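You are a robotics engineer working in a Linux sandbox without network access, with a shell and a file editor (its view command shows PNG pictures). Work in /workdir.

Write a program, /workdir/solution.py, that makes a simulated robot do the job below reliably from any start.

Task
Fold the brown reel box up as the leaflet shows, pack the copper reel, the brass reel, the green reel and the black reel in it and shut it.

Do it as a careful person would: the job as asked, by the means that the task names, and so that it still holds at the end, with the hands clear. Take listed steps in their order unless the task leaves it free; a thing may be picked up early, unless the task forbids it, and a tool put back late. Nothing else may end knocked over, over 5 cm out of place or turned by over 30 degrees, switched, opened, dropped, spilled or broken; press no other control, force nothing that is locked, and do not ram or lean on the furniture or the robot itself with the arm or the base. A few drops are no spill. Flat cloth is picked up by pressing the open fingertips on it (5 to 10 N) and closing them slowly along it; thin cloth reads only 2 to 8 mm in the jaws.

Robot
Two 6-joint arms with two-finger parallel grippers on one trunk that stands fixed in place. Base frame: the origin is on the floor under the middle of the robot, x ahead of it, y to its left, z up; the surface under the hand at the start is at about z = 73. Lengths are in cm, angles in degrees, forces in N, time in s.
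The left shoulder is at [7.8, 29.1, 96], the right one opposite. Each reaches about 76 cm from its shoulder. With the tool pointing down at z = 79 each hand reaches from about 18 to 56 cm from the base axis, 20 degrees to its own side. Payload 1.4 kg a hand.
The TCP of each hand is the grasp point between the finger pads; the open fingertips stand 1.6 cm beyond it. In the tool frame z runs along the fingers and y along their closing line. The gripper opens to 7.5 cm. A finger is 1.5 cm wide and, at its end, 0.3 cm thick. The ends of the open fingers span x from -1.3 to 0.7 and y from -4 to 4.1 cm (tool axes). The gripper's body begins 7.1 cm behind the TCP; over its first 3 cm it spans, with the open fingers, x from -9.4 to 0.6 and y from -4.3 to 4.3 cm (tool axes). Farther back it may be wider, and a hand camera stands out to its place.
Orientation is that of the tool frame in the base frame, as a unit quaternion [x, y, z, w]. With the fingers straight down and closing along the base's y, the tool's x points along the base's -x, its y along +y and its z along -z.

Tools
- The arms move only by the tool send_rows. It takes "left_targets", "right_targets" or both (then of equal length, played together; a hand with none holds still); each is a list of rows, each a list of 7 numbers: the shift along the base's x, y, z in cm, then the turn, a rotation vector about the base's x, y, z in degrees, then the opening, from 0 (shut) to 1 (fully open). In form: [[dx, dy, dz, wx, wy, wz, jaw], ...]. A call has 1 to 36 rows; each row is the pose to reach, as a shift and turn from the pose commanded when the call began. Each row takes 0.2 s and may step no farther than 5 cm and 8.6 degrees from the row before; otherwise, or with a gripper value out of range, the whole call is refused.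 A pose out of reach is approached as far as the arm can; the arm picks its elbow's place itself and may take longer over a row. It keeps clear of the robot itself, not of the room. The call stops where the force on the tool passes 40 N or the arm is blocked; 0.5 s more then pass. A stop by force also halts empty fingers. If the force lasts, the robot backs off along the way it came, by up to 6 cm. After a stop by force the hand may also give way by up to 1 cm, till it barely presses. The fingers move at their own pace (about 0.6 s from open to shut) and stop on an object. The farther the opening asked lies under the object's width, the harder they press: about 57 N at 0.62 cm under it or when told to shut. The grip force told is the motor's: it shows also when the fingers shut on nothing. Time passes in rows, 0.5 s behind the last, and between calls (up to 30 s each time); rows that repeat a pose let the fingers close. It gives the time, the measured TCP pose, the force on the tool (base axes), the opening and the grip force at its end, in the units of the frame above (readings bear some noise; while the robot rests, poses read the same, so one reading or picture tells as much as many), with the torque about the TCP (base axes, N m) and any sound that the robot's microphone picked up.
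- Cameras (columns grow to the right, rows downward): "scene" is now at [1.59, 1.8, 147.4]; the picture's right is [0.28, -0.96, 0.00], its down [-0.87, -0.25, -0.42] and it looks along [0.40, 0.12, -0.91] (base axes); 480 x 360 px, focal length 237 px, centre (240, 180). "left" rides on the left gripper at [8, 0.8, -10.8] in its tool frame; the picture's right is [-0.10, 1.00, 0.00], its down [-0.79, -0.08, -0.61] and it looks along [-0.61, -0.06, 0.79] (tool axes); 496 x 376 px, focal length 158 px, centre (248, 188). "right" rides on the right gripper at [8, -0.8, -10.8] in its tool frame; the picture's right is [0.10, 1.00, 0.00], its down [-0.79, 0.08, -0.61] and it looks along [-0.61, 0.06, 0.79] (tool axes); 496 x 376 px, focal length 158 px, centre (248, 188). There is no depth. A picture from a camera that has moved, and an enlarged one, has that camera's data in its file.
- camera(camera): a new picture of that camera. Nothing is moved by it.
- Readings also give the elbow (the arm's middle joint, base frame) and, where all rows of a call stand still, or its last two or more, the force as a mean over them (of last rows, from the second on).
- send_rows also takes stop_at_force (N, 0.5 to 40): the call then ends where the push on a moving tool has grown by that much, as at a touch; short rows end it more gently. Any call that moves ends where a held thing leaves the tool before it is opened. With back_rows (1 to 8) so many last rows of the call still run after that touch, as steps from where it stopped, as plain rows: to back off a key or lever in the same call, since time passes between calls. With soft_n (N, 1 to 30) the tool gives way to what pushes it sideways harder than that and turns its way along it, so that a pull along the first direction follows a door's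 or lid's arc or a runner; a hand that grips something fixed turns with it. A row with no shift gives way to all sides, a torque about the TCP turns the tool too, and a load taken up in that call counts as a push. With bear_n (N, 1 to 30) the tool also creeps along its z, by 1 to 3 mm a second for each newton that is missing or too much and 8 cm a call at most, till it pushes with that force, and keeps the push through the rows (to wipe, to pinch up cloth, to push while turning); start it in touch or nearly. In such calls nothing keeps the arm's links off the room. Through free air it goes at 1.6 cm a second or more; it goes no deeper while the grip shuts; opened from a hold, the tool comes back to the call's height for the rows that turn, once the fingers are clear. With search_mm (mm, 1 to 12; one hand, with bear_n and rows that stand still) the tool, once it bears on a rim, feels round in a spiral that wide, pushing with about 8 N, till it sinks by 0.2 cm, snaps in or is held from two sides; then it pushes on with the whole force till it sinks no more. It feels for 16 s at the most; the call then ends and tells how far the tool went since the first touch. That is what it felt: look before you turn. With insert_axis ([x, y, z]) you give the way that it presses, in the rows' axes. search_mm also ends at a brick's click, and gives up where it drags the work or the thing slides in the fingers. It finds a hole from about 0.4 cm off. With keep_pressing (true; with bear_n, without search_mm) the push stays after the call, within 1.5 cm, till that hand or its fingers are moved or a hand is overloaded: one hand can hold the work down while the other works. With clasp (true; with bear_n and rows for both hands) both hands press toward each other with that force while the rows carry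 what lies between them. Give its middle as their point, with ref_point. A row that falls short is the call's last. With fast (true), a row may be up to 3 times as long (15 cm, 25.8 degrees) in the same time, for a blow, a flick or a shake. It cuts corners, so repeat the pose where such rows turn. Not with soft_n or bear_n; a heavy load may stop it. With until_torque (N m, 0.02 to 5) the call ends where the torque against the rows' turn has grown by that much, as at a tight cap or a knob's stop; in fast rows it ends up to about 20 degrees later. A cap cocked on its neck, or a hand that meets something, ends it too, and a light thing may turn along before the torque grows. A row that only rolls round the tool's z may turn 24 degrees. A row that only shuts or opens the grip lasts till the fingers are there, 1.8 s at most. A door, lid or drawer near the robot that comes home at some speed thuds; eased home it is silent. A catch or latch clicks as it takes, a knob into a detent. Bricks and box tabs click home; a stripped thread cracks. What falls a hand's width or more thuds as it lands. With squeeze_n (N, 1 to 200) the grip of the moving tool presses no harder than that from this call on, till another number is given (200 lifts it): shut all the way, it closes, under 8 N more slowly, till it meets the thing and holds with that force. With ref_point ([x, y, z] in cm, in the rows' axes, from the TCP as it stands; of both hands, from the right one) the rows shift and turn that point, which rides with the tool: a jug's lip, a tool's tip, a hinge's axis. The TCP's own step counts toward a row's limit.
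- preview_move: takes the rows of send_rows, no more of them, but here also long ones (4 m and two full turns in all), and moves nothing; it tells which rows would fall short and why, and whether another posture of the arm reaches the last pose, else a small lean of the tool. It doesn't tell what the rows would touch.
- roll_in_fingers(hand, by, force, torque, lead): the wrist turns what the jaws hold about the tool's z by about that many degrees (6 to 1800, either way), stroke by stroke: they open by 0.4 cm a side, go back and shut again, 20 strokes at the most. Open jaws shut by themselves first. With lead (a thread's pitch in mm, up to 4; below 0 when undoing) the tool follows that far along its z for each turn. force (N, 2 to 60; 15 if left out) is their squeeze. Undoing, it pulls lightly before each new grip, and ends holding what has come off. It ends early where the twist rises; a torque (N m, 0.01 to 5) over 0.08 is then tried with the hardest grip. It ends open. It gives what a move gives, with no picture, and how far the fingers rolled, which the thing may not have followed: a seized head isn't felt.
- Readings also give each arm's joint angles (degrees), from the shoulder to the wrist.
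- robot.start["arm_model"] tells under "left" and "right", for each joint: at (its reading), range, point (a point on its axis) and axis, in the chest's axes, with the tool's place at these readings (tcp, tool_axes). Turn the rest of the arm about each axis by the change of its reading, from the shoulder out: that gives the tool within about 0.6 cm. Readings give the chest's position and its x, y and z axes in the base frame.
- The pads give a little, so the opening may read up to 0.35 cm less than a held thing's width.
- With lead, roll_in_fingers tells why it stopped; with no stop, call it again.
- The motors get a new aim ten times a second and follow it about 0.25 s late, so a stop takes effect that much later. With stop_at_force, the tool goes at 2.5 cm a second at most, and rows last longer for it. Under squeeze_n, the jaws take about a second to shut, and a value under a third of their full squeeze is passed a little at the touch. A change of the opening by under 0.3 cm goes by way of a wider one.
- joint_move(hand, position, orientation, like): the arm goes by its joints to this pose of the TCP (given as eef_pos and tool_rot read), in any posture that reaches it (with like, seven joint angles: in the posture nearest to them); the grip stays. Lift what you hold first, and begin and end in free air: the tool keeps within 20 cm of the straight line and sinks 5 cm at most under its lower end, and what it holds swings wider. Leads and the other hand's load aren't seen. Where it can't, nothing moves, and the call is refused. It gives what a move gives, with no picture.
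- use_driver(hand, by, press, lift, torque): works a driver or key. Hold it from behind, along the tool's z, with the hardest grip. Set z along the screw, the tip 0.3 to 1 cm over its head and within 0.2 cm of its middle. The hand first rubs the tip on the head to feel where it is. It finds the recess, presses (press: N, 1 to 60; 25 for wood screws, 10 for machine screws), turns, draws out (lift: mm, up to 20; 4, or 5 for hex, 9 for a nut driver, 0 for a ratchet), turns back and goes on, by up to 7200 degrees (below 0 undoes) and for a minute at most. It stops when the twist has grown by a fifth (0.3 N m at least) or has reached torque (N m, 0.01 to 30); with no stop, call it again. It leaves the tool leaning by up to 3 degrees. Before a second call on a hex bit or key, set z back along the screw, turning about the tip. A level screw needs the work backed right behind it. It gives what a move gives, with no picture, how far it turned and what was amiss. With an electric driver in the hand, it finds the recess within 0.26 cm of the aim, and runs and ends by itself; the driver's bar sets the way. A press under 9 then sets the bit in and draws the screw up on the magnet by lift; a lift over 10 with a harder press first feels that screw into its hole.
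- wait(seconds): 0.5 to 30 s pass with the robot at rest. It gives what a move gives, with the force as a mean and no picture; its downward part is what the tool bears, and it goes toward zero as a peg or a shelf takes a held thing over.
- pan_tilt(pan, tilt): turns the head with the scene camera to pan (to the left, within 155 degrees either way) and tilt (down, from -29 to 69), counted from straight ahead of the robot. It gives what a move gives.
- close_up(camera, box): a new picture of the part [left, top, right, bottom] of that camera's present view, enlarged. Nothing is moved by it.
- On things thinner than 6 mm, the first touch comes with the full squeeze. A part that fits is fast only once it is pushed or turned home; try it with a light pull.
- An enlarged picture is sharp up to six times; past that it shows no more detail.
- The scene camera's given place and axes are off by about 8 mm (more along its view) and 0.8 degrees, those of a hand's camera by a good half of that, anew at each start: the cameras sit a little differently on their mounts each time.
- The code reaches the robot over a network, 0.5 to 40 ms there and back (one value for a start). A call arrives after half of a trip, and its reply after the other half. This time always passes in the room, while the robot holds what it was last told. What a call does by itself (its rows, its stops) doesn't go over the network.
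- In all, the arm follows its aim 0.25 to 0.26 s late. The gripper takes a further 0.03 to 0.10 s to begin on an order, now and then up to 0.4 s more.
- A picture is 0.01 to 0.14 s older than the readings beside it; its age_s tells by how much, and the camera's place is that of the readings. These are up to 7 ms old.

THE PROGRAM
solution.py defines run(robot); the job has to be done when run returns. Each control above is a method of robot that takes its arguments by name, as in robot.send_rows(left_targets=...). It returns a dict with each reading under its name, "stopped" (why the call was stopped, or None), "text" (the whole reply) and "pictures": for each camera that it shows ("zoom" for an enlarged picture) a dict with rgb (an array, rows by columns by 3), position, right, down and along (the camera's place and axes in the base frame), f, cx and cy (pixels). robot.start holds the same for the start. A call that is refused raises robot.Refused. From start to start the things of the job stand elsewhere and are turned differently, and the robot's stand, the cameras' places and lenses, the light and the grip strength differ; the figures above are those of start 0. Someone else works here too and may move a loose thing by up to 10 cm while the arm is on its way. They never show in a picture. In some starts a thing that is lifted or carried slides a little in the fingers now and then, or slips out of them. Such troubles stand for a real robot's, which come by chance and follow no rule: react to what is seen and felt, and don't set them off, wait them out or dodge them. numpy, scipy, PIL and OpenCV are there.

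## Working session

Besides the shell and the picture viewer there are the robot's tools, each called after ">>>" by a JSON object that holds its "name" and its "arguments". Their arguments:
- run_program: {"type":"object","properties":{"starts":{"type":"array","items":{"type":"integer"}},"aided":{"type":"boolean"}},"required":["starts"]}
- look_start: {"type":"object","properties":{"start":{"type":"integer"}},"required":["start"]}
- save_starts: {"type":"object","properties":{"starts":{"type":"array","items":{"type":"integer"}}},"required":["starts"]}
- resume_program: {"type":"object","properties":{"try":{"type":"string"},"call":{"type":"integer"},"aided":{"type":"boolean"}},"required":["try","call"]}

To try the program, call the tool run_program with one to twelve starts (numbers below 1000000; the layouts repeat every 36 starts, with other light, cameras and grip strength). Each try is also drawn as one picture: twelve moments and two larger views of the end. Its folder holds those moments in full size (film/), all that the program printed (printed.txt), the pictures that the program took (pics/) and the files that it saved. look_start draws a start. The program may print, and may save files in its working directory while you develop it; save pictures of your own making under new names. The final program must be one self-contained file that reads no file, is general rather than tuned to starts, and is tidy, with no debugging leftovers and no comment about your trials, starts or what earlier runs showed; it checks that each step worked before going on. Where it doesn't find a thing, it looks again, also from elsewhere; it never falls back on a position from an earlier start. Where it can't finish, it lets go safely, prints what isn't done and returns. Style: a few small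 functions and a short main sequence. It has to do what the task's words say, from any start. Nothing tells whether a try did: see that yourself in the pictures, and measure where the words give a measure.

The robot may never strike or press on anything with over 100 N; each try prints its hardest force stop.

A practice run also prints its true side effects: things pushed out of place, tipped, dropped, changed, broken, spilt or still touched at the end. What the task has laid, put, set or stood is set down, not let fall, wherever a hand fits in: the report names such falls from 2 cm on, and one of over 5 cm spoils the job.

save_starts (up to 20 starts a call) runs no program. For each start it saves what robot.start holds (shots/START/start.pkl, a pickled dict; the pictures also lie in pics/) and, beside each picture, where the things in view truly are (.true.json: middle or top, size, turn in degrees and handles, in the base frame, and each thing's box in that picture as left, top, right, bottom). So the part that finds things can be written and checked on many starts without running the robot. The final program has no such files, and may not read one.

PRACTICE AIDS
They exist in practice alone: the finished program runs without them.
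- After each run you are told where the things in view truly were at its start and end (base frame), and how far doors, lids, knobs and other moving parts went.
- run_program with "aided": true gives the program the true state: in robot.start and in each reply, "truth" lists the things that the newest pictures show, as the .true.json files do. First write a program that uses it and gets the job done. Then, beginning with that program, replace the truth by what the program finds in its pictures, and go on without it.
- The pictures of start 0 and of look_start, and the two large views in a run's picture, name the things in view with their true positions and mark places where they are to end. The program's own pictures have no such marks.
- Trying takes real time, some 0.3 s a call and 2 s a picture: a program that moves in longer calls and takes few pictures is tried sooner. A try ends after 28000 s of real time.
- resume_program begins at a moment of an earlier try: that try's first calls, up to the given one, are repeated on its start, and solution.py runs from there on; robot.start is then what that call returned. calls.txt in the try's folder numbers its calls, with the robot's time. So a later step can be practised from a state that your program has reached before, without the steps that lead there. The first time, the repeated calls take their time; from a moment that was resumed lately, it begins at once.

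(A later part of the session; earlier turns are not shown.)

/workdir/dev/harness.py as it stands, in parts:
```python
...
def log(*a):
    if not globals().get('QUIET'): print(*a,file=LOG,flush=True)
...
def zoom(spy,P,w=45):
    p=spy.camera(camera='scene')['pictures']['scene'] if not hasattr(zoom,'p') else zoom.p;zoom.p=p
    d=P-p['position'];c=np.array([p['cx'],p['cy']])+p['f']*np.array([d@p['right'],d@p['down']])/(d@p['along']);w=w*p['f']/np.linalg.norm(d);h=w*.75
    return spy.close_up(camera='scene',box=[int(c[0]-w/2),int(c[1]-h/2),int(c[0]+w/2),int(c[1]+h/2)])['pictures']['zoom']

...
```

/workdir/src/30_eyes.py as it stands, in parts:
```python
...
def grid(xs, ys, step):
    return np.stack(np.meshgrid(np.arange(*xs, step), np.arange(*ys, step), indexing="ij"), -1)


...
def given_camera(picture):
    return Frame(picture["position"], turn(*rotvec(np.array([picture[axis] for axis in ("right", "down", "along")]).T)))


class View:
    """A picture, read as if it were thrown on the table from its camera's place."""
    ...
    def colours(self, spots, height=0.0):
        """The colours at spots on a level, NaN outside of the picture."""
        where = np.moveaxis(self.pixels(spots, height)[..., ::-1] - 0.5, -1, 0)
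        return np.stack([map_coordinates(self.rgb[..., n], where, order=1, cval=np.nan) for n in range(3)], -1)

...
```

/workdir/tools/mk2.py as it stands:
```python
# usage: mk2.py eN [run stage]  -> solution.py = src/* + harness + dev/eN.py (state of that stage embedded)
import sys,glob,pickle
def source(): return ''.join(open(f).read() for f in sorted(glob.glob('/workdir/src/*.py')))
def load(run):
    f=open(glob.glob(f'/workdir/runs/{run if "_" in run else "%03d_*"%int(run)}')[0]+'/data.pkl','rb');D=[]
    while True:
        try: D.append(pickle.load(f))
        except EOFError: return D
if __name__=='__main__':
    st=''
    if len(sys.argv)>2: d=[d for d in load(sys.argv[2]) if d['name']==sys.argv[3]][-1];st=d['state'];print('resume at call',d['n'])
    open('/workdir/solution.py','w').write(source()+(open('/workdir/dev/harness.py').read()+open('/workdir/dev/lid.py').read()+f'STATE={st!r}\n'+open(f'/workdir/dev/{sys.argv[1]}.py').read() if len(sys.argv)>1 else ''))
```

```bash
cd /workdir; ls shots | wc -l; ls shots/1000 shots/1000/pics; cat src/50_fold.py
```

```text
56
shots/1000:
pics
start.pkl

shots/1000/pics:
000_left.json
000_left.png
000_left.true.json
000_right.json
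000_right.png
000_right.true.json
000_scene.json
000_scene.png
000_scene.true.json


# ---------------------------------------------------------------- the sides and their ears

def pin(box, hand, u, v, force):
    """Waypoints that set the shut fingertips on the card and hold it down."""
    at = partial(box.key, axes=tool(0, 0, 25 * hand))
    return [at([u, v * hand, 8]), at([u, v * hand, 1.3]), at([u, v * hand, CARD], push=(0, 0, -3), pace=0.35),
            at([u, v * hand, CARD], push=(0, -hand * force / 7, -force))]


def start_side(hands, box, hand):
    """Lifts a side off the table: one fingertip stands on the floor, the other pad takes the edge up.

    Tells whether the edge has stayed on the pad.
    """
    def standing(height, lean, gap, force, pace=1):
        return box.key([-1, 11.3 * hand, height], tool(0, 0, lean * hand), gap, 0, (0, 0, -force), pace)

    def rocking(lean, gap, force):
        return box.key([-1, 8.35 * hand, CARD], tool(0, 0, lean * hand), gap, -hand, (0, 0, -force), 1)

    hands.move_both({-hand: [hands.eased(-hand), parked(-hand)], hand: [
        standing(8, 3, 7.4, 0, 4.5), standing(1.2, 3, 7.4, 0, 4.5), standing(0.15, 3.5, 7.4, 3, 0.35)]})
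    hands.move(hand, standing(0.15, 3.5, 7.4, 18), standing(0.15, 3.5, 6.9, 18), standing(0.15, 3.2, 6.4, 19),
               standing(0.15, 2.6, 6, 20), *[standing(0.15, 2, 5.6, 20)] * 2, squeeze_n=15)
    hands.move(hand, rocking(-3, 5.2, 20), rocking(-12, 4.8, 20), rocking(-24, 4.3, 19))
    pinched = hands.grips(hand) or hands.width(hand) > 4.85
    with suppress(Missed):  # the edge may come off the pad as the load goes, which stops the move
        hands.move(hand, rocking(-14, 4.3, 2))
    hands.move(hand, rocking(-12, 7, 0), standing(4, 0, 7.4, 0, 3), squeeze_n=200)
    hands.anchor(hand)
    return pinched


def raise_side(hands, box, hand):
    """Slips the shut fingers under the lifted side and folds it well past upright."""
    def at(out, height, inward=0.0, up=0.0, pace=1.2):
        return box.key([-1, (SIDE + out) * hand, height], tool(0, -5, 12 * hand), push=(0, -inward * hand, up), pace=pace)

    def arc(angle, force, radius=3.9):
        return at(radius * cos(angle) + 0.5 * sin(angle), 0.15 + radius * sin(angle), force * sin(angle), force * cos(angle))

    hands.move_both({hand: [at(6.5, 4, pace=4), at(6.5, 1.2, pace=4), at(6.5, 0.25)], -hand: pin(box, -hand, -2.5, 3.5, 14)})
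    hands.move(hand, at(5.2, 0.25, 3), at(4.9, 0.6, 7), at(4.2, 1.8, 6, 2), arc(60, 4))
    require(hands.tip(hand)[2] > TABLE + 1.2, "the fingers have not got under the side")
    hands.move(hand, arc(90, 4), arc(115, 4), arc(140, 5), arc(150, 10, 4.3))
    hands.wait(5)
    hands.move(hand, arc(140, 3), arc(100, 0), at(3, 5, pace=3))


def fold_side(hands, eyes, hand):
    side, box = ("side", hand), place_box(hands, eyes)
    for _ in range(3 * (eyes.folds[side] < 20)):
        lifted = start_side(hands, box, hand)
        box = eyes.locate({side: 8})
        if lifted:
            break
    raise_side(hands, box, hand)
    hands.withdraw()
    eyes.locate(*[{side: angle, ("ear", hand, -1): -angle / 8, ("ear", hand, 1): -angle / 8} for angle in (82, 50, 5)])
    require(eyes.folds[side] > 76, "the side does not stand")


def roll_ear(hands, box, hand, end):
    """Grips the ear at the front (-1) or back (+1) end of a side and rolls it well past square."""
    most, dwell = (153, 5) if end > 0 else (142, 1.5)

    def at(angle, gap, height=2.8):
        bearing = -hand * (angle if end > 0 else 180 - angle)
        axes = turn(z=np.clip(bearing, -most, most)) @ tool(0, -31 * (end < 0))
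        side = box @ Frame([EAR * end, SIDE * hand, 0.15], turn(x=-2 * hand))
        return side.key([3.4 * cos(bearing), 3.4 * sin(bearing), height], axes, gap, pace=3)

    hands.move(hand, at(-10, 4.2, 7), at(-10, 4.2), at(5 - 5 * end, 2), *[at(15 - 15 * end, 0)] * 2)
    hands.move(hand, *[at(angle, 0) for angle in np.linspace(45, most, 5)])
    require(hands.holds(hand, CARD), "the ear is not in the jaws")
    hands.wait(dwell)
    hands.move(hand, at(most - 5, 1), at(130, 1.6), at(108, 2.5, 4), at(95, 3, 7))


def fold_ears(hands, eyes, hand):
    if eyes.folds["side", hand] < 76 and eyes.folds["ear", hand, -1] < 60:
        fold_side(hands, eyes, hand)
    hands.move(-hand, *pin(place_box(hands, eyes, 1), -hand, 13, 7.5, 9))
    for end in (-1, 1):
        if eyes.folds["ear", hand, end] < 60:
            roll_ear(hands, eyes.locate(), hand, end)
            eyes.folds["ear", hand, end] = 82
    hands.withdraw()


# ---------------------------------------------------------------- the front wall

def on_side(box, tip=0, gap=0, height=2.4, down=0, back=0, lean=8):
    """The left hand's grip on the left side of the tray, which is tipped back by so much."""
    side = panel_frame(box, ("side", LEFT), {"floor": tip, ("side", LEFT): -lean})
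    return side.key([3.2, SIDE, height], tool(0, -22), gap, push=(-back, 0, -down) @ side.axes, pace=3)


def at_front(box, u, height, ahead=0.0, up=0.0, gap=0.0, lean=-10, tip=0, pace=1.5):
    """The tip of the right hand's farther finger at the front wall."""
    floor = panel_frame(box, "floor", {"floor": tip})
    return floor.key([u, -3, height], turn(y=-tip) @ tool(90, lean, -28.5 - min(height, 8)), gap, -1, (ahead, 0, up), pace)


def on_front(box, hand, height=1.5, gap=0.0, down=0.0):
    """A hand's grip on the finished front wall."""
    return box.key([-6.3, 3 * hand, height], tool(-90 * hand, 0, 30 * hand), gap, push=(0, 0, -down))


def tip_tray(hands, box):
    """The left hand grips the left side and tips the tray back, so that the front comes off the table."""
    hands.move_both({LEFT: [on_side(box, 0, 4, 8), on_side(box, 0, 4), *[on_side(box)] * 3],
                     RIGHT: [box.key([-9, -20, 16], tool(90, 0, -20))]})
    require(hands.holds(LEFT, CARD), "the side is not in the jaws")
    hands.move(LEFT, *[on_side(box, tip, down=3) for tip in (10, 25, 45)])


def lift_front(hands, box, tipped):
    """The right hand gets behind the front wall and keeps it up while the tray comes down again."""
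    def behind(angle, tip):
        return at_front(box, FRONT - 8.8 * cos(angle) - 0.5, 0.15 + 8.8 * sin(angle), 2.5 * sin(angle), 2.5 * cos(angle), tip=tip)

    u, _, height = box.local(panel_frame(box, "floor", {"floor": tipped}).point([FRONT_EDGE, 0, -2.9]))
    hands.move(RIGHT, box.key([u, -12, 20], tool(90, -10, -20)), at_front(box, u - 0.5, 20, pace=4), at_front(box, u, height, pace=3))
    hands.move_both({LEFT: [*[on_side(box, tip, down=5, back=2) for tip in (45, 45, 30, 15, 0)],
                            on_side(box, -1.5, down=11, back=1.5, lean=0)],
                     RIGHT: [behind(15, tipped), behind(35, tipped), behind(55, 30), behind(70, 15), behind(82, 0)]})


def roll_front(hands, box):
    """The right hand strokes the inner wall over the ears and down, its nearer finger staying outside."""
    at = partial(at_front, box)
    hands.move(RIGHT, at(-5.8, 8, 6, -1.5), at(-4.6, 7.3, 6, -4, 5.5), at(-3.8, 5.5, 4, -9, 6.3), at(-3.8, 4, 1, -11, 5.8, -3),
               at(-4.5, 2.2, 0, -9, 4.5, 0), at(-5.3, 1.7, 0, -7, 2.5, 0), *[at(-6.3, 1.5, 0, -3, 0, 0)] * 3)
    hands.move(LEFT, on_side(box, lean=0))
    hands.let_go(LEFT, 2.5, 6)
    hands.withdraw(which=[LEFT])


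def lock_front(hands, eyes):
    """One hand keeps the double wall together while the other presses on its top, till both tabs have clicked home."""
    def at(height, down=0.0, pace=4.5):
        return box.key([u, -(5.2 + height / 4) * hand, height], tool(25 * hand, 10, -25 * hand), push=(0, 0, -down), pace=pace)

    for hand, u in ((RIGHT, -6), (RIGHT, -6), (RIGHT, -5.7), (RIGHT, -6.3), (LEFT, -6), (LEFT, -5.7)):
        hold_front(hands, eyes, hand, 34)
        hands.move(hand, *[hands.eased(hand)] * 3, squeeze_n=10)
        box = eyes.locate()
        hands.move(-hand, at(9), at(6.6), at(5.5, 3, 0.4), at(5.4, 15))
        hands.move(-hand, at(5.4, 27))
        hands.move(hand, *[hands.eased(hand, 1.2)] * 3)  # with a little play the inner wall sinks all the way
        hands.wait(2.5)
        hands.move(-hand, at(5.4, 10))
        hands.move(hand, *[hands.eased(hand, 0)] * 2, squeeze_n=200)
        hands.move(-hand, at(5.5), at(9), squeeze_n=200)
        if hands.clicks >= 2:
            return
    raise Missed("the tabs have not clicked")


def fold_front(hands, eyes):
    tip_tray(hands, place_box(hands, eyes, 1))
    box = eyes.box
    eyes.locate(*[{"floor": tip, "back": tip} for tip in (42, 20, 0)])
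    tip = eyes.folds["floor"]
    eyes.box, eyes.folds["floor"], eyes.folds["back"] = box, 0, 12
    require(tip > 33, "the tray has not tipped")
    lift_front(hands, box, min(tip, 45))
    eyes.locate(*[{"front": angle, "inner": angle / 6, ("side", LEFT): 89} for angle in (77, 30, 0)])
    raised = eyes.folds["front"]
    eyes.folds.update(front=0.6 * raised, inner=0)
    require(raised > 60, "the front wall has not come up")
    roll_front(hands, eyes.box)
    eyes.folds.update({name: 90 for name in PANELS if name in ("front", "top", "inner") or name[0] in ("side", "ear")})
    require(hands.holds(RIGHT, DOUBLE_WALL), "the inner wall is not down")


# ---------------------------------------------------------------- the back wall and the lid's panels

def hold_front(hands, eyes, hand, x):
    """The hand takes the front wall, unless it holds it, and slides the box to that distance from the robot."""
    if not hands.holds(hand, DOUBLE_WALL):
        hands.withdraw()
        at = partial(on_front, eyes.locate(), hand)
        hands.move(hand, at(9, 5), at(gap=5), at(gap=2), at(), at())
    hands.move(hand, on_front(on_table(x, eyes.lane), hand, down=2))
    require(hands.holds(hand, DOUBLE_WALL), "the front wall is not in the jaws")
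    eyes.box = on_table(x, eyes.lane)
    return eyes.locate()


def raise_back(hands, eyes, hand, edge):
    """The shut fingers get under the lid's edge and lift it round till the back wall has taken its crease."""
    def at(angle, v, force=0.0, pace=2.0):
        tip = box.local(panel_frame(box, "lid", {"back": min(angle, 90), "lid": max(angle - 90, 0)}).point([19.5, v * hand, -0.4]))
        push = force * np.array([-sin(angle), -hand * max(cos(angle), 0) / 2, cos(angle)])
        return box.key(tip, tool(0, 0, 54 * hand), push=push, pace=pace)

    box, v = hold_front(hands, eyes, -hand, 31), edge - 2.5
    hands.move(hand, at(40, edge + 4, pace=4), at(7, edge + 2, pace=4), at(7, v),
               *[at(angle, v, 3) for angle in np.linspace(20, 105, 6)])
    hands.wait(2)
    hands.move(hand, at(90, v, pace=3), at(52, v, pace=3), at(52, edge + 3, pace=3))
    eyes.locate({"back": 42}, {"back": 10})
    require(eyes.folds["back"] > 28, "the back wall has not come up")
    eyes.folds["back"] = 41  # where it springs back to; the lid now faces the camera, which hardly shows its angle


def at_crease(box, hand, name, folds):
    """Gives waypoints on the flap or a wing, by how far the lid is still raised and the panel folded."""
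    hinge, outward, slant = ([FLAP, 4 * hand, 0.15], 0, 47) if name == "flap" else ([18.4, WING * hand, 0.15], 90, 30)

    def at(raised, fold, gap, roll=None, radius=2.8, finger=0, force=0.0, down=0.0, pace=3.0):
        lid = panel_frame(box, "lid", {part: folds[part] * raised for part in ("back", "lid")})
        axes = turn(y=90 - (fold if roll is None else roll)) @ tool(-90 * hand, 0, slant * hand)
        push = (-force * sin(fold), 0, force * cos(fold) - down)
        crease = lid @ Frame(hinge, turn(z=outward * hand))
        return crease.key([radius * cos(fold), 0, radius * sin(fold)], axes, gap, finger * hand, push, pace)

    return at


def grip_panel(hands, hand, at, fold):
    """The lower finger gets under the panel without touching the table, and the jaws shut."""
    roll = max(fold, 46)
    under = at(1, fold - 4, 5.5, roll, 2.2, pace=2)
    under[2] = max(under[2], TABLE + 3)
    hands.move(hand, at(1, max(fold, 30), 6, roll + 6, 7, pace=4.5), under, *[at(1, fold + 6, 2.5, roll, 2.4)] * 2,
               *[at(1, roll - 10, 0, roll, 2.4)] * 2)
    require(hands.holds(hand, CARD), "the panel is not in the jaws")


def fold_flap(hands, eyes):
    """Rolls the flap only just past square: its spring has to hold the lid shut."""
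    raise_back(hands, eyes, LEFT, 13)
    at = at_crease(eyes.box, LEFT, "flap", eyes.folds)
    grip_panel(hands, LEFT, at, eyes.folds["flap"])
    hands.move(LEFT, at(0.7, 70, 0), at(0.5, 90, 0), *[at(0.4, 102, 0, down=0.5)] * 2)
    require(hands.holds(LEFT, CARD), "the flap has slipped")
    hands.move(LEFT, at(0.45, 80, 0), at(0.5, 65, 3, 75), at(0.5, 70, 5, 80, 10, pace=4))
    eyes.folds.update(back=22, flap=50)


def fold_wing(hands, eyes, hand):
    """Grips a wing, lays the lid on the table, rolls the wing over and presses it flat; the lid gives way sideways meanwhile."""
    def pressing(fold, gap, roll, force):
        return at(0, fold, gap, roll, 3.2, 1, force) - np.pad([0, hand], (0, 10))

    at = at_crease(hold_front(hands, eyes, -hand, 31), hand, "wing", eyes.folds)
    grip_panel(hands, hand, at, eyes.folds["wing", hand])
    hands.move(hand, at(0.6, 70, 0), at(0.25, 100, 0, down=1), at(0, 122, 0, down=2))
    hands.move(hand, pressing(130, 1, 114, 7), pressing(155, 2.5, 105, 8), pressing(168, 3, 96, 12))
    hands.wait(2.5)
    hands.move(hand, pressing(155, 4, 95, 3), pressing(115, 6, 95, 1), at(0, 110, 6, 100, 14, 1, pace=4), parked(hand))
    eyes.locate(*[{("wing", hand): angle} for angle in (90, 55, 10)])
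    require(eyes.folds["wing", hand] > 82, "the wing does not stand")


def stand_lid(hands, eyes):
    """Raises the back wall again and moves the box to where the reels can be put in."""
    raise_back(hands, eyes, RIGHT, 8.8)
    hands.move(RIGHT, parked(RIGHT))
    hold_front(hands, eyes, LEFT, 36)
    hands.withdraw()


# ---------------------------------------------------------------- shutting the lid

def turn_box(hands, box, goal):
    """The left hand takes the front wall, above the reels, and slides the box round to the goal."""
    def at(place, height=3.4, gap=0.0, down=0.0):
        return place.key([-6.3, 0, height], tool(-90), gap, push=(0, 0, -down))

    hands.move(LEFT, at(box, 20, 5), at(box, 9, 4), at(box, 4.2, 4), at(box, gap=2), *[at(box)] * 2)
    require(hands.holds(LEFT, DOUBLE_WALL), "the front wall is not in the jaws")
    hands.move(LEFT, *[at(blend(box, goal, share), down=2) for share in np.linspace(0, 1, 5)], at(goal))
    hands.let_go(LEFT, 2.8, 6)


def from_behind(box, u, height, ahead=0.0, down=0.0, pace=2.0):
    """Both tips of the open left hand, which leans back over the lid."""
    return box.key([u, 0, height], tool(180, 48), 7.4, push=(-ahead, 0, -down), pace=pace)


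def before_front(box, u, height, ahead=0.0, down=0.0, gap=0.0, lean=45, pace=3.0):
    """The tip of the right hand's inner finger at the front of the box."""
    return box.key([u, 0, height], tool(-90, -lean), gap, 1, (ahead, 0, -down), pace)


def lower_lid(hands, box, creased):
    """The right hand stands against the front wall; the left one brings the lid over.

    A lid that is creased already is pushed low down, so that its wings come over the ears.
    """
    at = partial(from_behind, box)
    hands.move(LEFT, hands.eased(LEFT, rise=3), box.key([2, 0, 20], tool(-120, 10), 7.4), box.key([20, 0, 20], tool(180, 35), 7.4))
    hands.move_both({RIGHT: [before_front(box, -8.5, 9), before_front(box, -8.5, 3.5), before_front(box, -6.9, 3.5)],
                     LEFT: [at(23, 17, pace=4), at(22, 11, pace=4)]})
    over = [at(13, 7.3), at(5, 7.3, 3, 0, 1.5)] if creased else [at(15.5, 13.2, 1.5), at(8, 14.5, 2), at(3.3, 12, 2.5, 1.2, 1.5)]
    hands.move(LEFT, *over, at(1.7, 9, 1.5, 3.2, 1.2))


def tuck_flap(hands, box):
    """One right fingertip takes over the lid, the other one folds the flap behind the front wall; the left hand backs the box."""
    def at(u, *way, **how):
        return before_front(box, u + deeper, *way, **how)

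    deeper = 0.0
    hands.move(RIGHT, at(-11, 4.5), at(-10, 14.5, lean=35), at(-2, 14.5, gap=5, lean=10), at(-2, 10.6, 0, 2, 5, 5, pace=1))
    hands.move(LEFT, *[from_behind(box, *spot, pace=3) for spot in ((3, 9.3), (8.7, 7), (8.7, 3.8), (7.5, 3.8))])
    hands.move_both({RIGHT: [at(-1.9, 10.8, 4, 2.5, 3.5, 38, pace=1)], LEFT: [from_behind(box, 7.5, 3.8, 1.5)]})
    for span in (9.1, 8.6, 8.1):
        deeper += box.local(hands.tip(LEFT))[0] - box.local(hands.tip(RIGHT))[0] - span
        hands.move(RIGHT, at(-1.9, 10.8, 4, 2.5, 3.5, 38, pace=0.5), at(-2.6, 7.7, 4.5, 3, 3.5, 39, pace=0.5))
        if box.local(hands.tip(RIGHT))[2] < 8.25:
            break
        hands.move(RIGHT, at(-1.9, 10.8, 4, 2.5, 3.5, 38, pace=1))
    deeper /= 2
    hands.move_both({RIGHT: [at(-3.3, 7.1, 0, 4, 4.2, 15, pace=1.5), at(-3.4, 5.2, 0, 8, 4.7, 2, pace=1)],
                     LEFT: [from_behind(box, 7.5, 3.8)]})
    hands.wait(6)


def shut_lid(hands, eyes):
    """Turns the box's hinge to the left, so that each hand has an end of it, and shuts the lid."""
    def lid_angle():
        eyes.survey()
        eyes.locate({}, *[{"back": back, "lid": lid, "flap": max(lid, 50)} for back, lid in ((48, 42), (85, 50), (89, 92))])
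        return eyes.folds["back"] + eyes.folds["lid"]

    if lid_angle() < 110:
        goal = on_table(36, -2, 98)
        turn_box(hands, eyes.box, goal)
        eyes.box = goal
        eyes.locate()
    lower_lid(hands, eyes.box, eyes.folds["lid"] > 25)
    tuck_flap(hands, eyes.box)
    require(lid_angle() > 172 and not any(in_box(eyes, name) for name in PLACES), "the lid stands open")
```

>>> {"name": "save_starts", "arguments": {"starts": [1020,1021,1022,1023,1024,1025,1026,1027,1028,1029,1030,1031,1032,1033,1034,1035,1036,1037,1038,1039]}}

```text
shots/1020: start.pkl, pics/000_scene.true.json, pics/000_right.true.json, pics/000_left.true.json
shots/1021: start.pkl, pics/000_scene.true.json, pics/000_right.true.json, pics/000_left.true.json
shots/1022: start.pkl, pics/000_scene.true.json, pics/000_right.true.json, pics/000_left.true.json
shots/1023: start.pkl, pics/000_scene.true.json, pics/000_right.true.json, pics/000_left.true.json
shots/1024: start.pkl, pics/000_scene.true.json, pics/000_right.true.json, pics/000_left.true.json
shots/1025: start.pkl, pics/000_scene.true.json, pics/000_right.true.json, pics/000_left.true.json
shots/1026: start.pkl, pics/000_scene.true.json, pics/000_right.true.json, pics/000_left.true.json
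shots/1027: start.pkl, pics/000_scene.true.json, pics/000_right.true.json, pics/000_left.true.json
shots/1028: start.pkl, pics/000_scene.true.json, pics/000_right.true.json, pics/000_left.true.json
shots/1029: start.pkl, pics/000_scene.true.json, pics/000_right.true.json, pics/000_left.true.json
shots/1030: start.pkl, pics/000_scene.true.json, pics/000_right.true.json, pics/000_left.true.json
shots/1031: start.pkl, pics/000_scene.true.json, pics/000_right.true.json, pics/000_left.true.json
shots/1032: start.pkl, pics/000_scene.true.json, pics/000_right.true.json, pics/000_left.true.json
shots/1033: start.pkl, pics/000_scene.true.json, pics/000_right.true.json, pics/000_left.true.json
shots/1034: start.pkl, pics/000_scene.true.json, pics/000_right.true.json, pics/000_left.true.json
shots/1035: start.pkl, pics/000_scene.true.json, pics/000_right.true.json, pics/000_left.true.json
shots/1036: start.pkl, pics/000_scene.true.json, pics/000_right.true.json, pics/000_left.true.json
shots/1037: start.pkl, pics/000_scene.true.json, pics/000_right.true.json, pics/000_left.true.json
shots/1038: start.pkl, pics/000_scene.true.json, pics/000_right.true.json, pics/000_left.true.json
shots/1039: start.pkl, pics/000_scene.true.json, pics/000_right.true.json, pics/000_left.true.json
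```

>>> {"name": "save_starts", "arguments": {"starts": [1040,1041,1042,1043,1044,1045,1046,1047,1048,1049,1050,1051,1052,1053,1054,1055,1056,1057,1058,1059]}}

```text
shots/1040: start.pkl, pics/000_scene.true.json, pics/000_right.true.json, pics/000_left.true.json
shots/1041: start.pkl, pics/000_scene.true.json, pics/000_right.true.json, pics/000_left.true.json
shots/1042: start.pkl, pics/000_scene.true.json, pics/000_right.true.json, pics/000_left.true.json
shots/1043: start.pkl, pics/000_scene.true.json, pics/000_right.true.json, pics/000_left.true.json
shots/1044: start.pkl, pics/000_scene.true.json, pics/000_right.true.json, pics/000_left.true.json
shots/1045: start.pkl, pics/000_scene.true.json, pics/000_right.true.json, pics/000_left.true.json
shots/1046: start.pkl, pics/000_scene.true.json, pics/000_right.true.json, pics/000_left.true.json
shots/1047: start.pkl, pics/000_scene.true.json, pics/000_right.true.json, pics/000_left.true.json
shots/1048: start.pkl, pics/000_scene.true.json, pics/000_right.true.json, pics/000_left.true.json
shots/1049: start.pkl, pics/000_scene.true.json, pics/000_right.true.json, pics/000_left.true.json
shots/1050: start.pkl, pics/000_scene.true.json, pics/000_right.true.json, pics/000_left.true.json
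shots/1051: start.pkl, pics/000_scene.true.json, pics/000_right.true.json, pics/000_left.true.json
shots/1052: start.pkl, pics/000_scene.true.json, pics/000_right.true.json, pics/000_left.true.json
shots/1053: start.pkl, pics/000_scene.true.json, pics/000_right.true.json, pics/000_left.true.json
shots/1054: start.pkl, pics/000_scene.true.json, pics/000_right.true.json, pics/000_left.true.json
shots/1055: start.pkl, pics/000_scene.true.json, pics/000_right.true.json, pics/000_left.true.json
shots/1056: start.pkl, pics/000_scene.true.json, pics/000_right.true.json, pics/000_left.true.json
shots/1057: start.pkl, pics/000_scene.true.json, pics/000_right.true.json, pics/000_left.true.json
shots/1058: start.pkl, pics/000_scene.true.json, pics/000_right.true.json, pics/000_left.true.json
shots/1059: start.pkl, pics/000_scene.true.json, pics/000_right.true.json, pics/000_left.true.json
```

>>> {"name": "save_starts", "arguments": {"starts": [1060,1061,1062,1063,1064,1065,1066,1067,1068,1069,1070,1071,1072,1073,1074,1075,1076,1077,1078,1079]}}

```text
shots/1060: start.pkl, pics/000_scene.true.json, pics/000_right.true.json, pics/000_left.true.json
shots/1061: start.pkl, pics/000_scene.true.json, pics/000_right.true.json, pics/000_left.true.json
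shots/1062: start.pkl, pics/000_scene.true.json, pics/000_right.true.json, pics/000_left.true.json
shots/1063: start.pkl, pics/000_scene.true.json, pics/000_right.true.json, pics/000_left.true.json
shots/1064: start.pkl, pics/000_scene.true.json, pics/000_right.true.json, pics/000_left.true.json
shots/1065: start.pkl, pics/000_scene.true.json, pics/000_right.true.json, pics/000_left.true.json
shots/1066: start.pkl, pics/000_scene.true.json, pics/000_right.true.json, pics/000_left.true.json
shots/1067: start.pkl, pics/000_scene.true.json, pics/000_right.true.json, pics/000_left.true.json
shots/1068: start.pkl, pics/000_scene.true.json, pics/000_right.true.json, pics/000_left.true.json
shots/1069: start.pkl, pics/000_scene.true.json, pics/000_right.true.json, pics/000_left.true.json
shots/1070: start.pkl, pics/000_scene.true.json, pics/000_right.true.json, pics/000_left.true.json
shots/1071: start.pkl, pics/000_scene.true.json, pics/000_right.true.json, pics/000_left.true.json
shots/1072: start.pkl, pics/000_scene.true.json, pics/000_right.true.json, pics/000_left.true.json
shots/1073: start.pkl, pics/000_scene.true.json, pics/000_right.true.json, pics/000_left.true.json
shots/1074: start.pkl, pics/000_scene.true.json, pics/000_right.true.json, pics/000_left.true.json
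shots/1075: start.pkl, pics/000_scene.true.json, pics/000_right.true.json, pics/000_left.true.json
shots/1076: start.pkl, pics/000_scene.true.json, pics/000_right.true.json, pics/000_left.true.json
shots/1077: start.pkl, pics/000_scene.true.json, pics/000_right.true.json, pics/000_left.true.json
shots/1078: start.pkl, pics/000_scene.true.json, pics/000_right.true.json, pics/000_left.true.json
shots/1079: start.pkl, pics/000_scene.true.json, pics/000_right.true.json, pics/000_left.true.json
```

>>> {"name": "save_starts", "arguments": {"starts": [1080,1081,1082,1083,1084,1085,1086,1087,1088,1089,1090,1091,1092,1093,1094,1095,1096,1097,1098,1099]}}

```text
shots/1080: start.pkl, pics/000_scene.true.json, pics/000_right.true.json, pics/000_left.true.json
shots/1081: start.pkl, pics/000_scene.true.json, pics/000_right.true.json, pics/000_left.true.json
shots/1082: start.pkl, pics/000_scene.true.json, pics/000_right.true.json, pics/000_left.true.json
shots/1083: start.pkl, pics/000_scene.true.json, pics/000_right.true.json, pics/000_left.true.json
shots/1084: start.pkl, pics/000_scene.true.json, pics/000_right.true.json, pics/000_left.true.json
shots/1085: start.pkl, pics/000_scene.true.json, pics/000_right.true.json, pics/000_left.true.json
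shots/1086: start.pkl, pics/000_scene.true.json, pics/000_right.true.json, pics/000_left.true.json
shots/1087: start.pkl, pics/000_scene.true.json, pics/000_right.true.json, pics/000_left.true.json
shots/1088: start.pkl, pics/000_scene.true.json, pics/000_right.true.json, pics/000_left.true.json
shots/1089: start.pkl, pics/000_scene.true.json, pics/000_right.true.json, pics/000_left.true.json
shots/1090: start.pkl, pics/000_scene.true.json, pics/000_right.true.json, pics/000_left.true.json
shots/1091: start.pkl, pics/000_scene.true.json, pics/000_right.true.json, pics/000_left.true.json
shots/1092: start.pkl, pics/000_scene.true.json, pics/000_right.true.json, pics/000_left.true.json
shots/1093: start.pkl, pics/000_scene.true.json, pics/000_right.true.json, pics/000_left.true.json
shots/1094: start.pkl, pics/000_scene.true.json, pics/000_right.true.json, pics/000_left.true.json
shots/1095: start.pkl, pics/000_scene.true.json, pics/000_right.true.json, pics/000_left.true.json
shots/1096: start.pkl, pics/000_scene.true.json, pics/000_right.true.json, pics/000_left.true.json
shots/1097: start.pkl, pics/000_scene.true.json, pics/000_right.true.json, pics/000_left.true.json
shots/1098: start.pkl, pics/000_scene.true.json, pics/000_right.true.json, pics/000_left.true.json
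shots/1099: start.pkl, pics/000_scene.true.json, pics/000_right.true.json, pics/000_left.true.json
```

```bash
cd /workdir && cat > loc/q2.py <<'E'
import sys,json,glob,os;sys.path.insert(0,'/workdir/tools');import mk2
exec(mk2.source());np.set_printoptions(precision=2,suppress=True,linewidth=200)
def load(f): p=json.load(open(f[:-3]+'json'));p['rgb']=cv2.imread(f)[...,::-1];return p
R={}
for d in glob.glob('/workdir/shots/*')+sorted(glob.glob('/workdir/runs/0[5-9]*')):
    st=d.split('/')[-1].split('start')[-1]
    if st in R or not os.path.exists(d+'/pics/000_scene.png') or ('runs' in d and not os.path.exists(d+'/pics/008_left.png')): continue
    p=load(d+'/pics/000_scene.png');g=p['rgb'].astype(float)
    v=View(p,given_camera(p));c=v.colours(grid((28,68),(-30,25),1)).reshape(-1,3)
    R[st]=np.r_[g.mean(),np.nanpercentile(c,75,axis=0),np.log(g[...,0].mean()/g[...,2].mean())*100,[cv2.imread(d+f'/pics/000_{h}.png').mean() for h in('left','right')]].round()
print(len(R))
for k,name in((0,'mean'),(3,'blue75'),(4,'cast'),(5,'left'),(6,'right')):
    S=sorted(R,key=lambda s:R[s][k]);print(name,[(s,int(R[s][k])) for s in S[:5]+S[-9:]])
E
python3 loc/q2.py
```

```text
211
mean [('33', 81), ('29', 85), ('1033', 86), ('1054', 86), ('1053', 87), ('1047', 127), ('1017', 127), ('37', 127), ('378', 127), ('379', 128), ('1000', 130), ('1086', 133), ('16', 137), ('405', 163)]
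blue75 [('1033', 101), ('1001', 101), ('94', 103), ('104', 103), ('1058', 105), ('378', 170), ('24', 171), ('1072', 172), ('1037', 174), ('1017', 177), ('1077', 182), ('414', 184), ('16', 215), ('405', 221)]
cast [('42', 3), ('1077', 4), ('38', 4), ('30', 6), ('1035', 6), ('1053', 34), ('39', 34), ('1068', 35), ('1045', 35), ('1013', 36), ('1080', 36), ('2', 37), ('1002', 37), ('1010', 37)]
left [('30', 53), ('6', 75), ('1045', 76), ('96', 77), ('34', 78), ('1087', 138), ('1093', 138), ('1017', 140), ('376', 140), ('999999', 141), ('1027', 145), ('38', 146), ('371', 148), ('1059', 154)]
right [('1057', 71), ('500012', 89), ('1049', 96), ('1043', 96), ('105', 96), ('97', 140), ('1010', 141), ('46', 141), ('15', 143), ('1018', 145), ('376', 147), ('1045', 153), ('400', 162), ('1006', 224)]
```

```bash
cd /workdir && python3 - <<'E'
import cv2,numpy as np
L=[('1006','right'),('1006','left'),('1006','scene'),('30','left'),('1057','right'),('1086','scene'),('1000','scene'),('16','scene'),('1077','scene'),('1017','scene'),('1010','scene'),('1033','scene')]
I=[]
for s,c in L:
    i=cv2.resize(cv2.imread(f'shots/{s}/pics/000_{c}.png'),(360,270));cv2.putText(i,s+c,(3,14),0,.5,(0,255,255));I.append(i)
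cv2.imwrite('pics/m.png',np.vstack([np.hstack(I[k:k+4]) for k in(0,4,8)]))
E
```

```text
(no output)
```

View /workdir/pics/m.png

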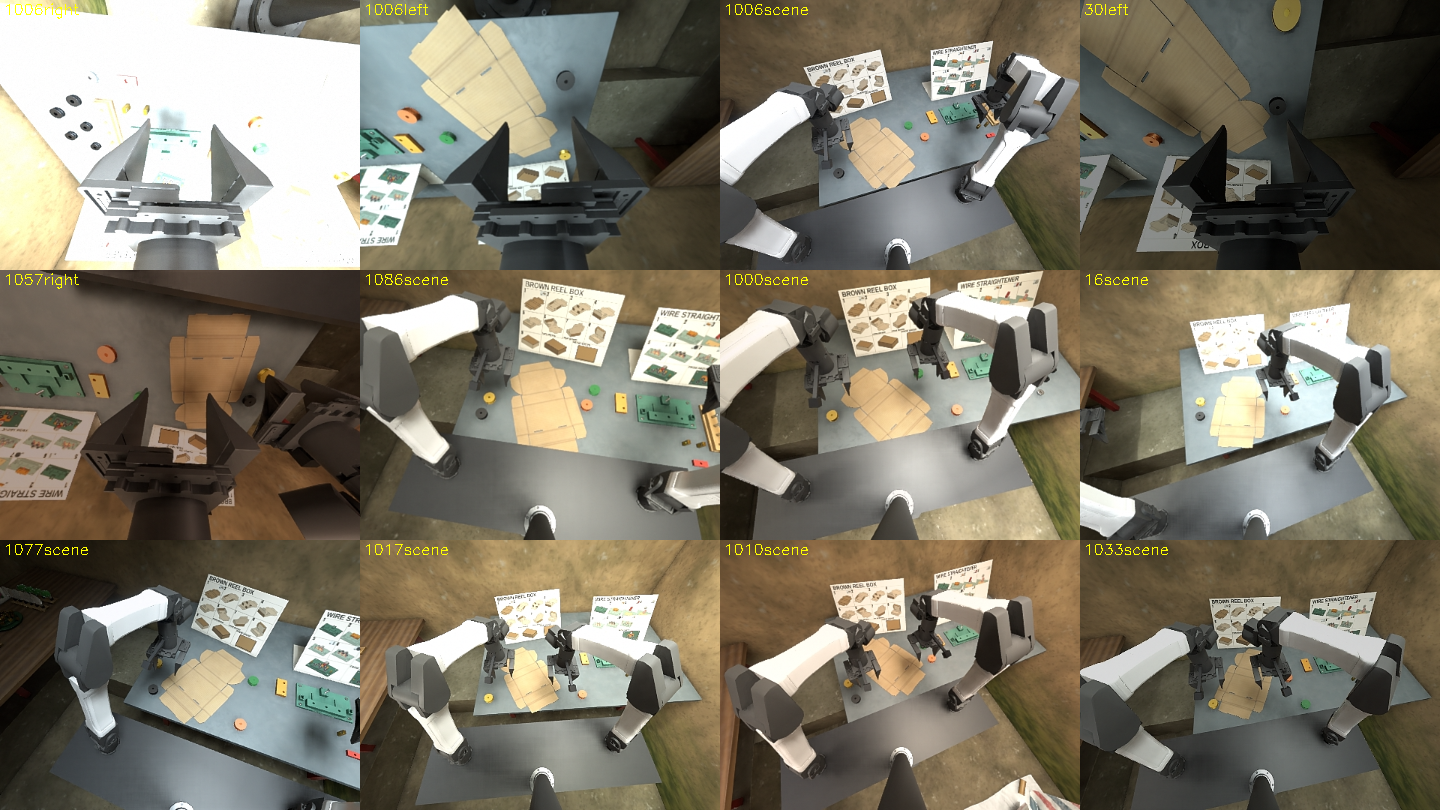

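```bash
cd /workdir && python3 tools/mk2.py e2; for f in runs/092_start400/pics/*right.png; do python3 -c "import cv2,sys;print(int(cv2.imread('$f').mean()),end=' ')"; done
```

```text
161 152 134 140 145 131 149 155 114 
```

>>> {"name": "run_program", "arguments": {"starts": [1006,30,16], "aided": true}}

```text
start 1006: the program ran to its end; ended at 31 s after 24 calls; force stops 0; side effects: none; picture: runs/099_start1006/film.png
truly, at the start (base frame, cm): brown reel box middle [37.2, -2.7, 73.1], turned -63.0 degrees; copper reel middle [40.7, -28.9, 74.0], turned 32.0 degrees; brown reel box inside top [37.4, -2.6, 73.3], turned -63.0 degrees; brass reel middle [64.2, 22.7, 74.0], turned -10.0 degrees; green reel middle [50.9, -22.4, 74.0], turned -146.0 degrees; black reel middle [32.7, 19.8, 74.0], turned 28.0 degrees; wire guide middle [38.5, -62.5, 74.8], turned -90.0 degrees; brown reel box left side middle [31.8, 7.8, 73.1], turned to 0.0 degrees (shut 90.0, open 0.0); clamp bar middle [31.5, -67.0, 73.6], turned 0.0 degrees; wire guide middle [38.5, -68.0, 74.8], turned -90.0 degrees; brown reel box left back ear middle [40.0, 12.0, 73.1], turned to 0.0 degrees (shut 90.0, open 0.0); brown reel box left front ear middle [23.6, 3.5, 73.1], turned to -0.0 degrees (shut 90.0, open 0.0); axle pin middle [39.4, -74.5, 76.3], turned -90.0 degrees; brown reel box left lid wing middle [48.5, 15.1, 73.1], turned to 0.0 degrees (shut 90.0, open 0.0); axle pin middle [43.2, -74.5, 76.3], turned -90.0 degrees; brown reel box back wall middle [45.4, 1.6, 73.1], turned to -0.0 degrees (shut 90.0, open 0.0)
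truly, at the end (base frame, cm): brown reel box middle [37.2, -2.7, 73.1], turned -63.0 degrees; copper reel middle [40.7, -28.9, 74.0], turned 32.0 degrees; brown reel box inside top [37.4, -2.6, 73.3], turned -63.0 degrees; brass reel middle [64.2, 22.7, 74.0], turned -10.0 degrees; green reel middle [50.9, -22.4, 74.0], turned -146.0 degrees; black reel middle [32.7, 19.8, 74.0], turned 28.0 degrees; brown reel box right front ear middle [34.4, -17.3, 73.1], turned to -0.0 degrees (shut 90.0, open 0.0); brown reel box inner wall middle [23.9, -9.5, 73.1], turned to -0.0 degrees (shut 90.0, open 0.0); brown reel box left back ear middle [40.0, 12.0, 73.1], turned to 0.0 degrees (shut 90.0, open 0.0); brown reel box right side middle [42.6, -13.1, 73.1], turned to 0.0 degrees (shut 90.0, open 0.0); brown reel box wall top middle [26.4, -8.2, 73.1], turned to -0.0 degrees (shut 90.0, open 0.0); brown reel box left side middle [31.8, 7.8, 73.1], turned to 0.0 degrees (shut 90.0, open 0.0); brown reel box front wall middle [29.0, -6.9, 73.1], turned to -0.0 degrees (shut 90.0, open 0.0); brown reel box left lid wing middle [48.5, 15.1, 73.1], turned to 0.0 degrees (shut 90.0, open 0.0); slide block middle [53.0, -38.5, 73.8], turned 0.0 degrees; brown reel box left front ear middle [23.6, 3.5, 73.1], turned to -0.0 degrees (shut 90.0, open 0.0)
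truly, parts that move: brown reel box left side turns from 90 (shut) to 0 (open) degrees: 0 at the start, 0 to 0 on the way, 0 at the end; brown reel box left back ear turns from 90 (shut) to 0 (open) degrees: 0 at the start, 0 to 0 on the way, 0 at the end; brown reel box left front ear turns from 90 (shut) to 0 (open) degrees: -0 at the start, -0 to -0 on the way, -0 at the end; brown reel box left lid wing turns from 90 (shut) to 0 (open) degrees: 0 at the start, 0 to 0 on the way, 0 at the end; brown reel box back wall turns from 90 (shut) to 0 (open) degrees: -0 at the start, -0 to -0 on the way, -0 at the end; brown reel box right front ear turns from 90 (shut) to 0 (open) degrees: -0 at the start, -0 to -0 on the way, -0 at the end; brown reel box front wall turns from 90 (shut) to 0 (open) degrees: -0 at the start, -0 to -0 on the way, -0 at the end; brown reel box wall top turns from 90 (shut) to 0 (open) degrees: -0 at the start, -0 to -0 on the way, -0 at the end
False ['0:a camera does not show the b']

start 30: the program ran to its end; ended at 27 s after 23 calls; force stops 0; side effects: none; picture: runs/099_start30/film.png
truly, at the start (base frame, cm): brown reel box middle [34.5, -3.0, 73.1], turned -59.0 degrees; copper reel middle [50.8, -21.8, 74.0], turned -117.0 degrees; brown reel box inside top [34.7, -3.0, 73.3], turned -59.0 degrees; brass reel middle [24.9, 23.0, 74.0], turned -25.0 degrees; green reel middle [29.2, -30.8, 74.0], turned 121.0 degrees; black reel middle [43.0, 21.2, 74.0], turned -160.0 degrees; brown reel box left back ear middle [36.4, 11.7, 73.1], turned to 0.0 degrees (shut 90.0, open 0.0); brown reel box left lid wing middle [44.8, 15.4, 73.1], turned to 0.0 degrees (shut 90.0, open 0.0); brown reel box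 left side middle [28.5, 7.0, 73.1], turned to 0.0 degrees (shut 90.0, open 0.0); brown reel box right front ear middle [32.6, -17.8, 73.1], turned to -0.0 degrees (shut 90.0, open 0.0); brown reel box front wall middle [26.6, -7.8, 73.1], turned to -0.0 degrees (shut 90.0, open 0.0); brown reel box wall top middle [24.1, -9.3, 73.1], turned to -0.0 degrees (shut 90.0, open 0.0); brown reel box back wall middle [42.4, 1.7, 73.1], turned to -0.0 degrees (shut 90.0, open 0.0); brown reel box inner wall middle [21.7, -10.7, 73.1], turned to -0.0 degrees (shut 90.0, open 0.0); brown reel box right side middle [40.5, -13.1, 73.1], turned to 0.0 degrees (shut 90.0, open 0.0); brown reel box lid middle [49.9, 6.1, 73.1], turned to -0.0 degrees (shut 90.0, open 0.0)
truly, at the end (base frame, cm): brown reel box middle [34.5, -3.0, 73.1], turned -59.0 degrees; copper reel middle [50.8, -21.8, 74.0], turned -117.0 degrees; brown reel box inside top [34.7, -3.0, 73.3], turned -59.0 degrees; brass reel middle [24.9, 23.0, 74.0], turned -25.0 degrees; green reel middle [29.2, -30.8, 74.0], turned 121.0 degrees; black reel middle [43.0, 21.2, 74.0], turned -160.0 degrees; wire guide middle [28.5, -62.5, 74.8], turned -90.0 degrees; wire guide middle [28.5, -68.0, 74.8], turned -90.0 degrees; slide block middle [43.0, -38.5, 73.8], turned 0.0 degrees; clamp bar middle [21.5, -67.0, 73.6], turned 0.0 degrees; axle pin middle [29.4, -74.5, 76.3], turned -90.0 degrees; axle pin middle [33.2, -74.5, 76.3], turned -90.0 degrees; axle pin middle [37.0, -74.5, 76.3], turned -90.0 degrees; pin rack middle [37.0, -74.5, 74.3], turned -90.0 degrees; axle pin middle [40.8, -74.5, 76.3], turned -90.0 degrees; steel thumb nut middle [21.5, -75.5, 73.7], turned -90.0 degrees
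truly, parts that move: brown reel box left back ear turns from 90 (shut) to 0 (open) degrees: 0 at the start, 0 to 0 on the way, 0 at the end; brown reel box left lid wing turns from 90 (shut) to 0 (open) degrees: 0 at the start, 0 to 0 on the way, 0 at the end; brown reel box left side turns from 90 (shut) to 0 (open) degrees: 0 at the start, 0 to 0 on the way, 0 at the end; brown reel box right front ear turns from 90 (shut) to 0 (open) degrees: -0 at the start, -0 to -0 on the way, -0 at the end; brown reel box front wall turns from 90 (shut) to 0 (open) degrees: -0 at the start, -0 to -0 on the way, -0 at the end; brown reel box wall top turns from 90 (shut) to 0 (open) degrees: -0 at the start, -0 to -0 on the way, -0 at the end; brown reel box back wall turns from 90 (shut) to 0 (open) degrees: -0 at the start, -0 to -0 on the way, -0 at the end; brown reel box inner wall turns from 90 (shut) to 0 (open) degrees: -0 at the start, -0 to -0 on the way, -0 at the end
True []

start 16: the program ran to its end; ended at 26 s after 23 calls; force stops 0; side effects: none; picture: runs/099_start16/film.png
truly, at the start (base frame, cm): brown reel box middle [42.7, -4.4, 73.1], turned -110.0 degrees; copper reel middle [37.8, -29.7, 74.0], turned 90.0 degrees; brown reel box inside top [42.9, -4.4, 73.3], turned -110.0 degrees; brass reel middle [57.4, 14.5, 74.0], turned 80.0 degrees; black reel middle [48.1, 15.8, 74.0], turned 81.0 degrees; brown reel box right side middle [38.7, -15.4, 73.1], turned to 0.0 degrees (shut 90.0, open 0.0); brown reel box right front ear middle [30.0, -12.2, 73.1], turned to -0.0 degrees (shut 90.0, open 0.0); brown reel box right back ear middle [47.3, -18.5, 73.1], turned to 0.0 degrees (shut 90.0, open 0.0); brown reel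 box front wall middle [34.0, -1.2, 73.1], turned to -0.0 degrees (shut 90.0, open 0.0); brown reel box wall top middle [31.3, -0.2, 73.1], turned to -0.0 degrees (shut 90.0, open 0.0); brown reel box inner wall middle [28.6, 0.7, 73.1], turned to -0.0 degrees (shut 90.0, open 0.0); brown reel box back wall middle [51.4, -7.5, 73.1], turned to -0.0 degrees (shut 90.0, open 0.0); brown reel box right lid wing middle [56.2, -20.5, 73.1], turned to 0.0 degrees (shut 90.0, open 0.0); brown reel box lid middle [59.6, -10.5, 73.1], turned to -0.0 degrees (shut 90.0, open 0.0); brown reel box left side middle [46.7, 6.7, 73.1], turned to 0.0 degrees (shut 90.0, open 0.0); brown reel box left front ear middle [38.0, 9.8, 73.1], turned to -0.0 degrees (shut 90.0, open 0.0)
truly, at the end (base frame, cm): brown reel box middle [42.7, -4.4, 73.1], turned -110.0 degrees; copper reel middle [37.8, -29.7, 74.0], turned 90.0 degrees; brown reel box inside top [42.9, -4.4, 73.3], turned -110.0 degrees; brass reel middle [57.4, 14.5, 74.0], turned 80.0 degrees; green reel middle [60.3, -34.7, 74.0], turned -9.0 degrees; black reel middle [48.1, 15.8, 74.0], turned 81.0 degrees; wire guide middle [43.5, -67.5, 74.8], turned -90.0 degrees; clamp bar middle [36.5, -72.0, 73.6], turned 0.0 degrees; wire guide middle [43.5, -73.0, 74.8], turned -90.0 degrees; slide block middle [58.0, -43.5, 73.8], turned 0.0 degrees; steel thumb nut middle [36.5, -80.5, 73.7], turned -90.0 degrees; axle pin middle [44.4, -79.5, 76.3], turned -90.0 degrees; axle pin middle [48.2, -79.5, 76.3], turned -90.0 degrees; brown reel box right side middle [38.7, -15.4, 73.1], turned to 0.0 degrees (shut 90.0, open 0.0); axle pin middle [52.0, -79.5, 76.3], turned -90.0 degrees; brown reel box right back ear middle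 [47.3, -18.5, 73.1], turned to 0.0 degrees (shut 90.0, open 0.0)
truly, parts that move: brown reel box right side turns from 90 (shut) to 0 (open) degrees: 0 at the start, 0 to 0 on the way, 0 at the end; brown reel box right front ear turns from 90 (shut) to 0 (open) degrees: -0 at the start, -0 to -0 on the way, -0 at the end; brown reel box right back ear turns from 90 (shut) to 0 (open) degrees: 0 at the start, 0 to 0 on the way, 0 at the end; brown reel box front wall turns from 90 (shut) to 0 (open) degrees: -0 at the start, -0 to -0 on the way, -0 at the end; brown reel box wall top turns from 90 (shut) to 0 (open) degrees: -0 at the start, -0 to -0 on the way, -0 at the end; brown reel box inner wall turns from 90 (shut) to 0 (open) degrees: -0 at the start, -0 to -0 on the way, -0 at the end; brown reel box back wall turns from 90 (shut) to 0 (open) degrees: -0 at the start, -0 to -0 on the way, -0 at the end; brown reel box right lid wing turns from 90 (shut) to 0 (open) degrees: 0 at the start, 0 to 0 on the way, 0 at the end
True []
```

```bash
cd /workdir && grep -h sight runs/099_start1006/log.txt | head -11 | cut -c1-22 | tr '\n' ' '; echo; grep -h sight runs/099_start30/log.txt | cut -c8-22 | tr '\n' ' '; echo;  grep -h sight runs/099_start16/log.txt | cut -c8-20 | tr '\n' ' '; python3 - <<'E'
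import cv2,numpy as np,glob
L=sorted(glob.glob('runs/099_start1006/pics/*right.png'))+sorted(glob.glob('runs/099_start30/pics/*left.png'))[1:4]+sorted(glob.glob('runs/099_start16/pics/*zoom.png'))[:3]
I=[]
for f in L[:12]:
    i=cv2.resize(cv2.imread(f),(400,300));cv2.putText(i,f[14:],(3,14),0,.5,(255,0,255));I.append(i)
cv2.imwrite('pics/m.png',np.vstack([np.hstack(I[k:k+4]) for k in(0,4,8)]))
E
```

```text
  sight scene 0.98 [ 0   sight 1 1.00 [-0.93    sight -1 0.12 [-1.99   sight 1 0.98 [-2.13    sight -1 0.06 [-0.19   sight 1 0.97 [-2.89    sight -1 0.10 [ 1.63   sight 1 1.00 [-3.53    sight -1 0.21 [-1.06   sight 1 0.89 [-3.7     sight -1 0.22 [ 0.21 
 scene 1.00 [-0  1 1.00 [-0.31   -1 0.99 [ 0.02  1 0.99 [-0.7    -1 1.00 [ 0.21  1 0.99 [-0.26   -1 0.93 [ 0.37  1 0.98 [-0.6    -1 1.00 [ 1.04  1 1.00 [-0.68   -1 1.00 [ 0.67  scene 1.00 [-0  1 1.00 [-0.02   -1 0.99 [-0.06  1 1.00 [-0.01   -1 1.00 [ 0.03  1 1.00 [-0.05   -1 0.96 [ 0.09  1 0.99 [ 0.01   -1 1.00 [ 0.17  1 1.00 [-0.03   -1 1.00 [-0.02 
 scene 0.93 [  1 0.79 [-0.4  -1 0.95 [ 1.  1 0.85 [-1.0  -1 0.93 [ 1.  1 0.98 [-0.9  -1 1.00 [ 1.  1 0.99 [-0.7  -1 1.00 [ 1.  1 0.75 [-0.5  -1 0.91 [ 1.  scene 0.93 [  1 0.80 [-0.0  -1 0.95 [ 0.  1 0.88 [-0.0  -1 0.92 [-0.  1 0.97 [ 0.1  -1 0.98 [ 0.  1 0.99 [ 0.0  -1 1.00 [ 0.  1 0.77 [-0.1  -1 0.90 [ 0. 
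```

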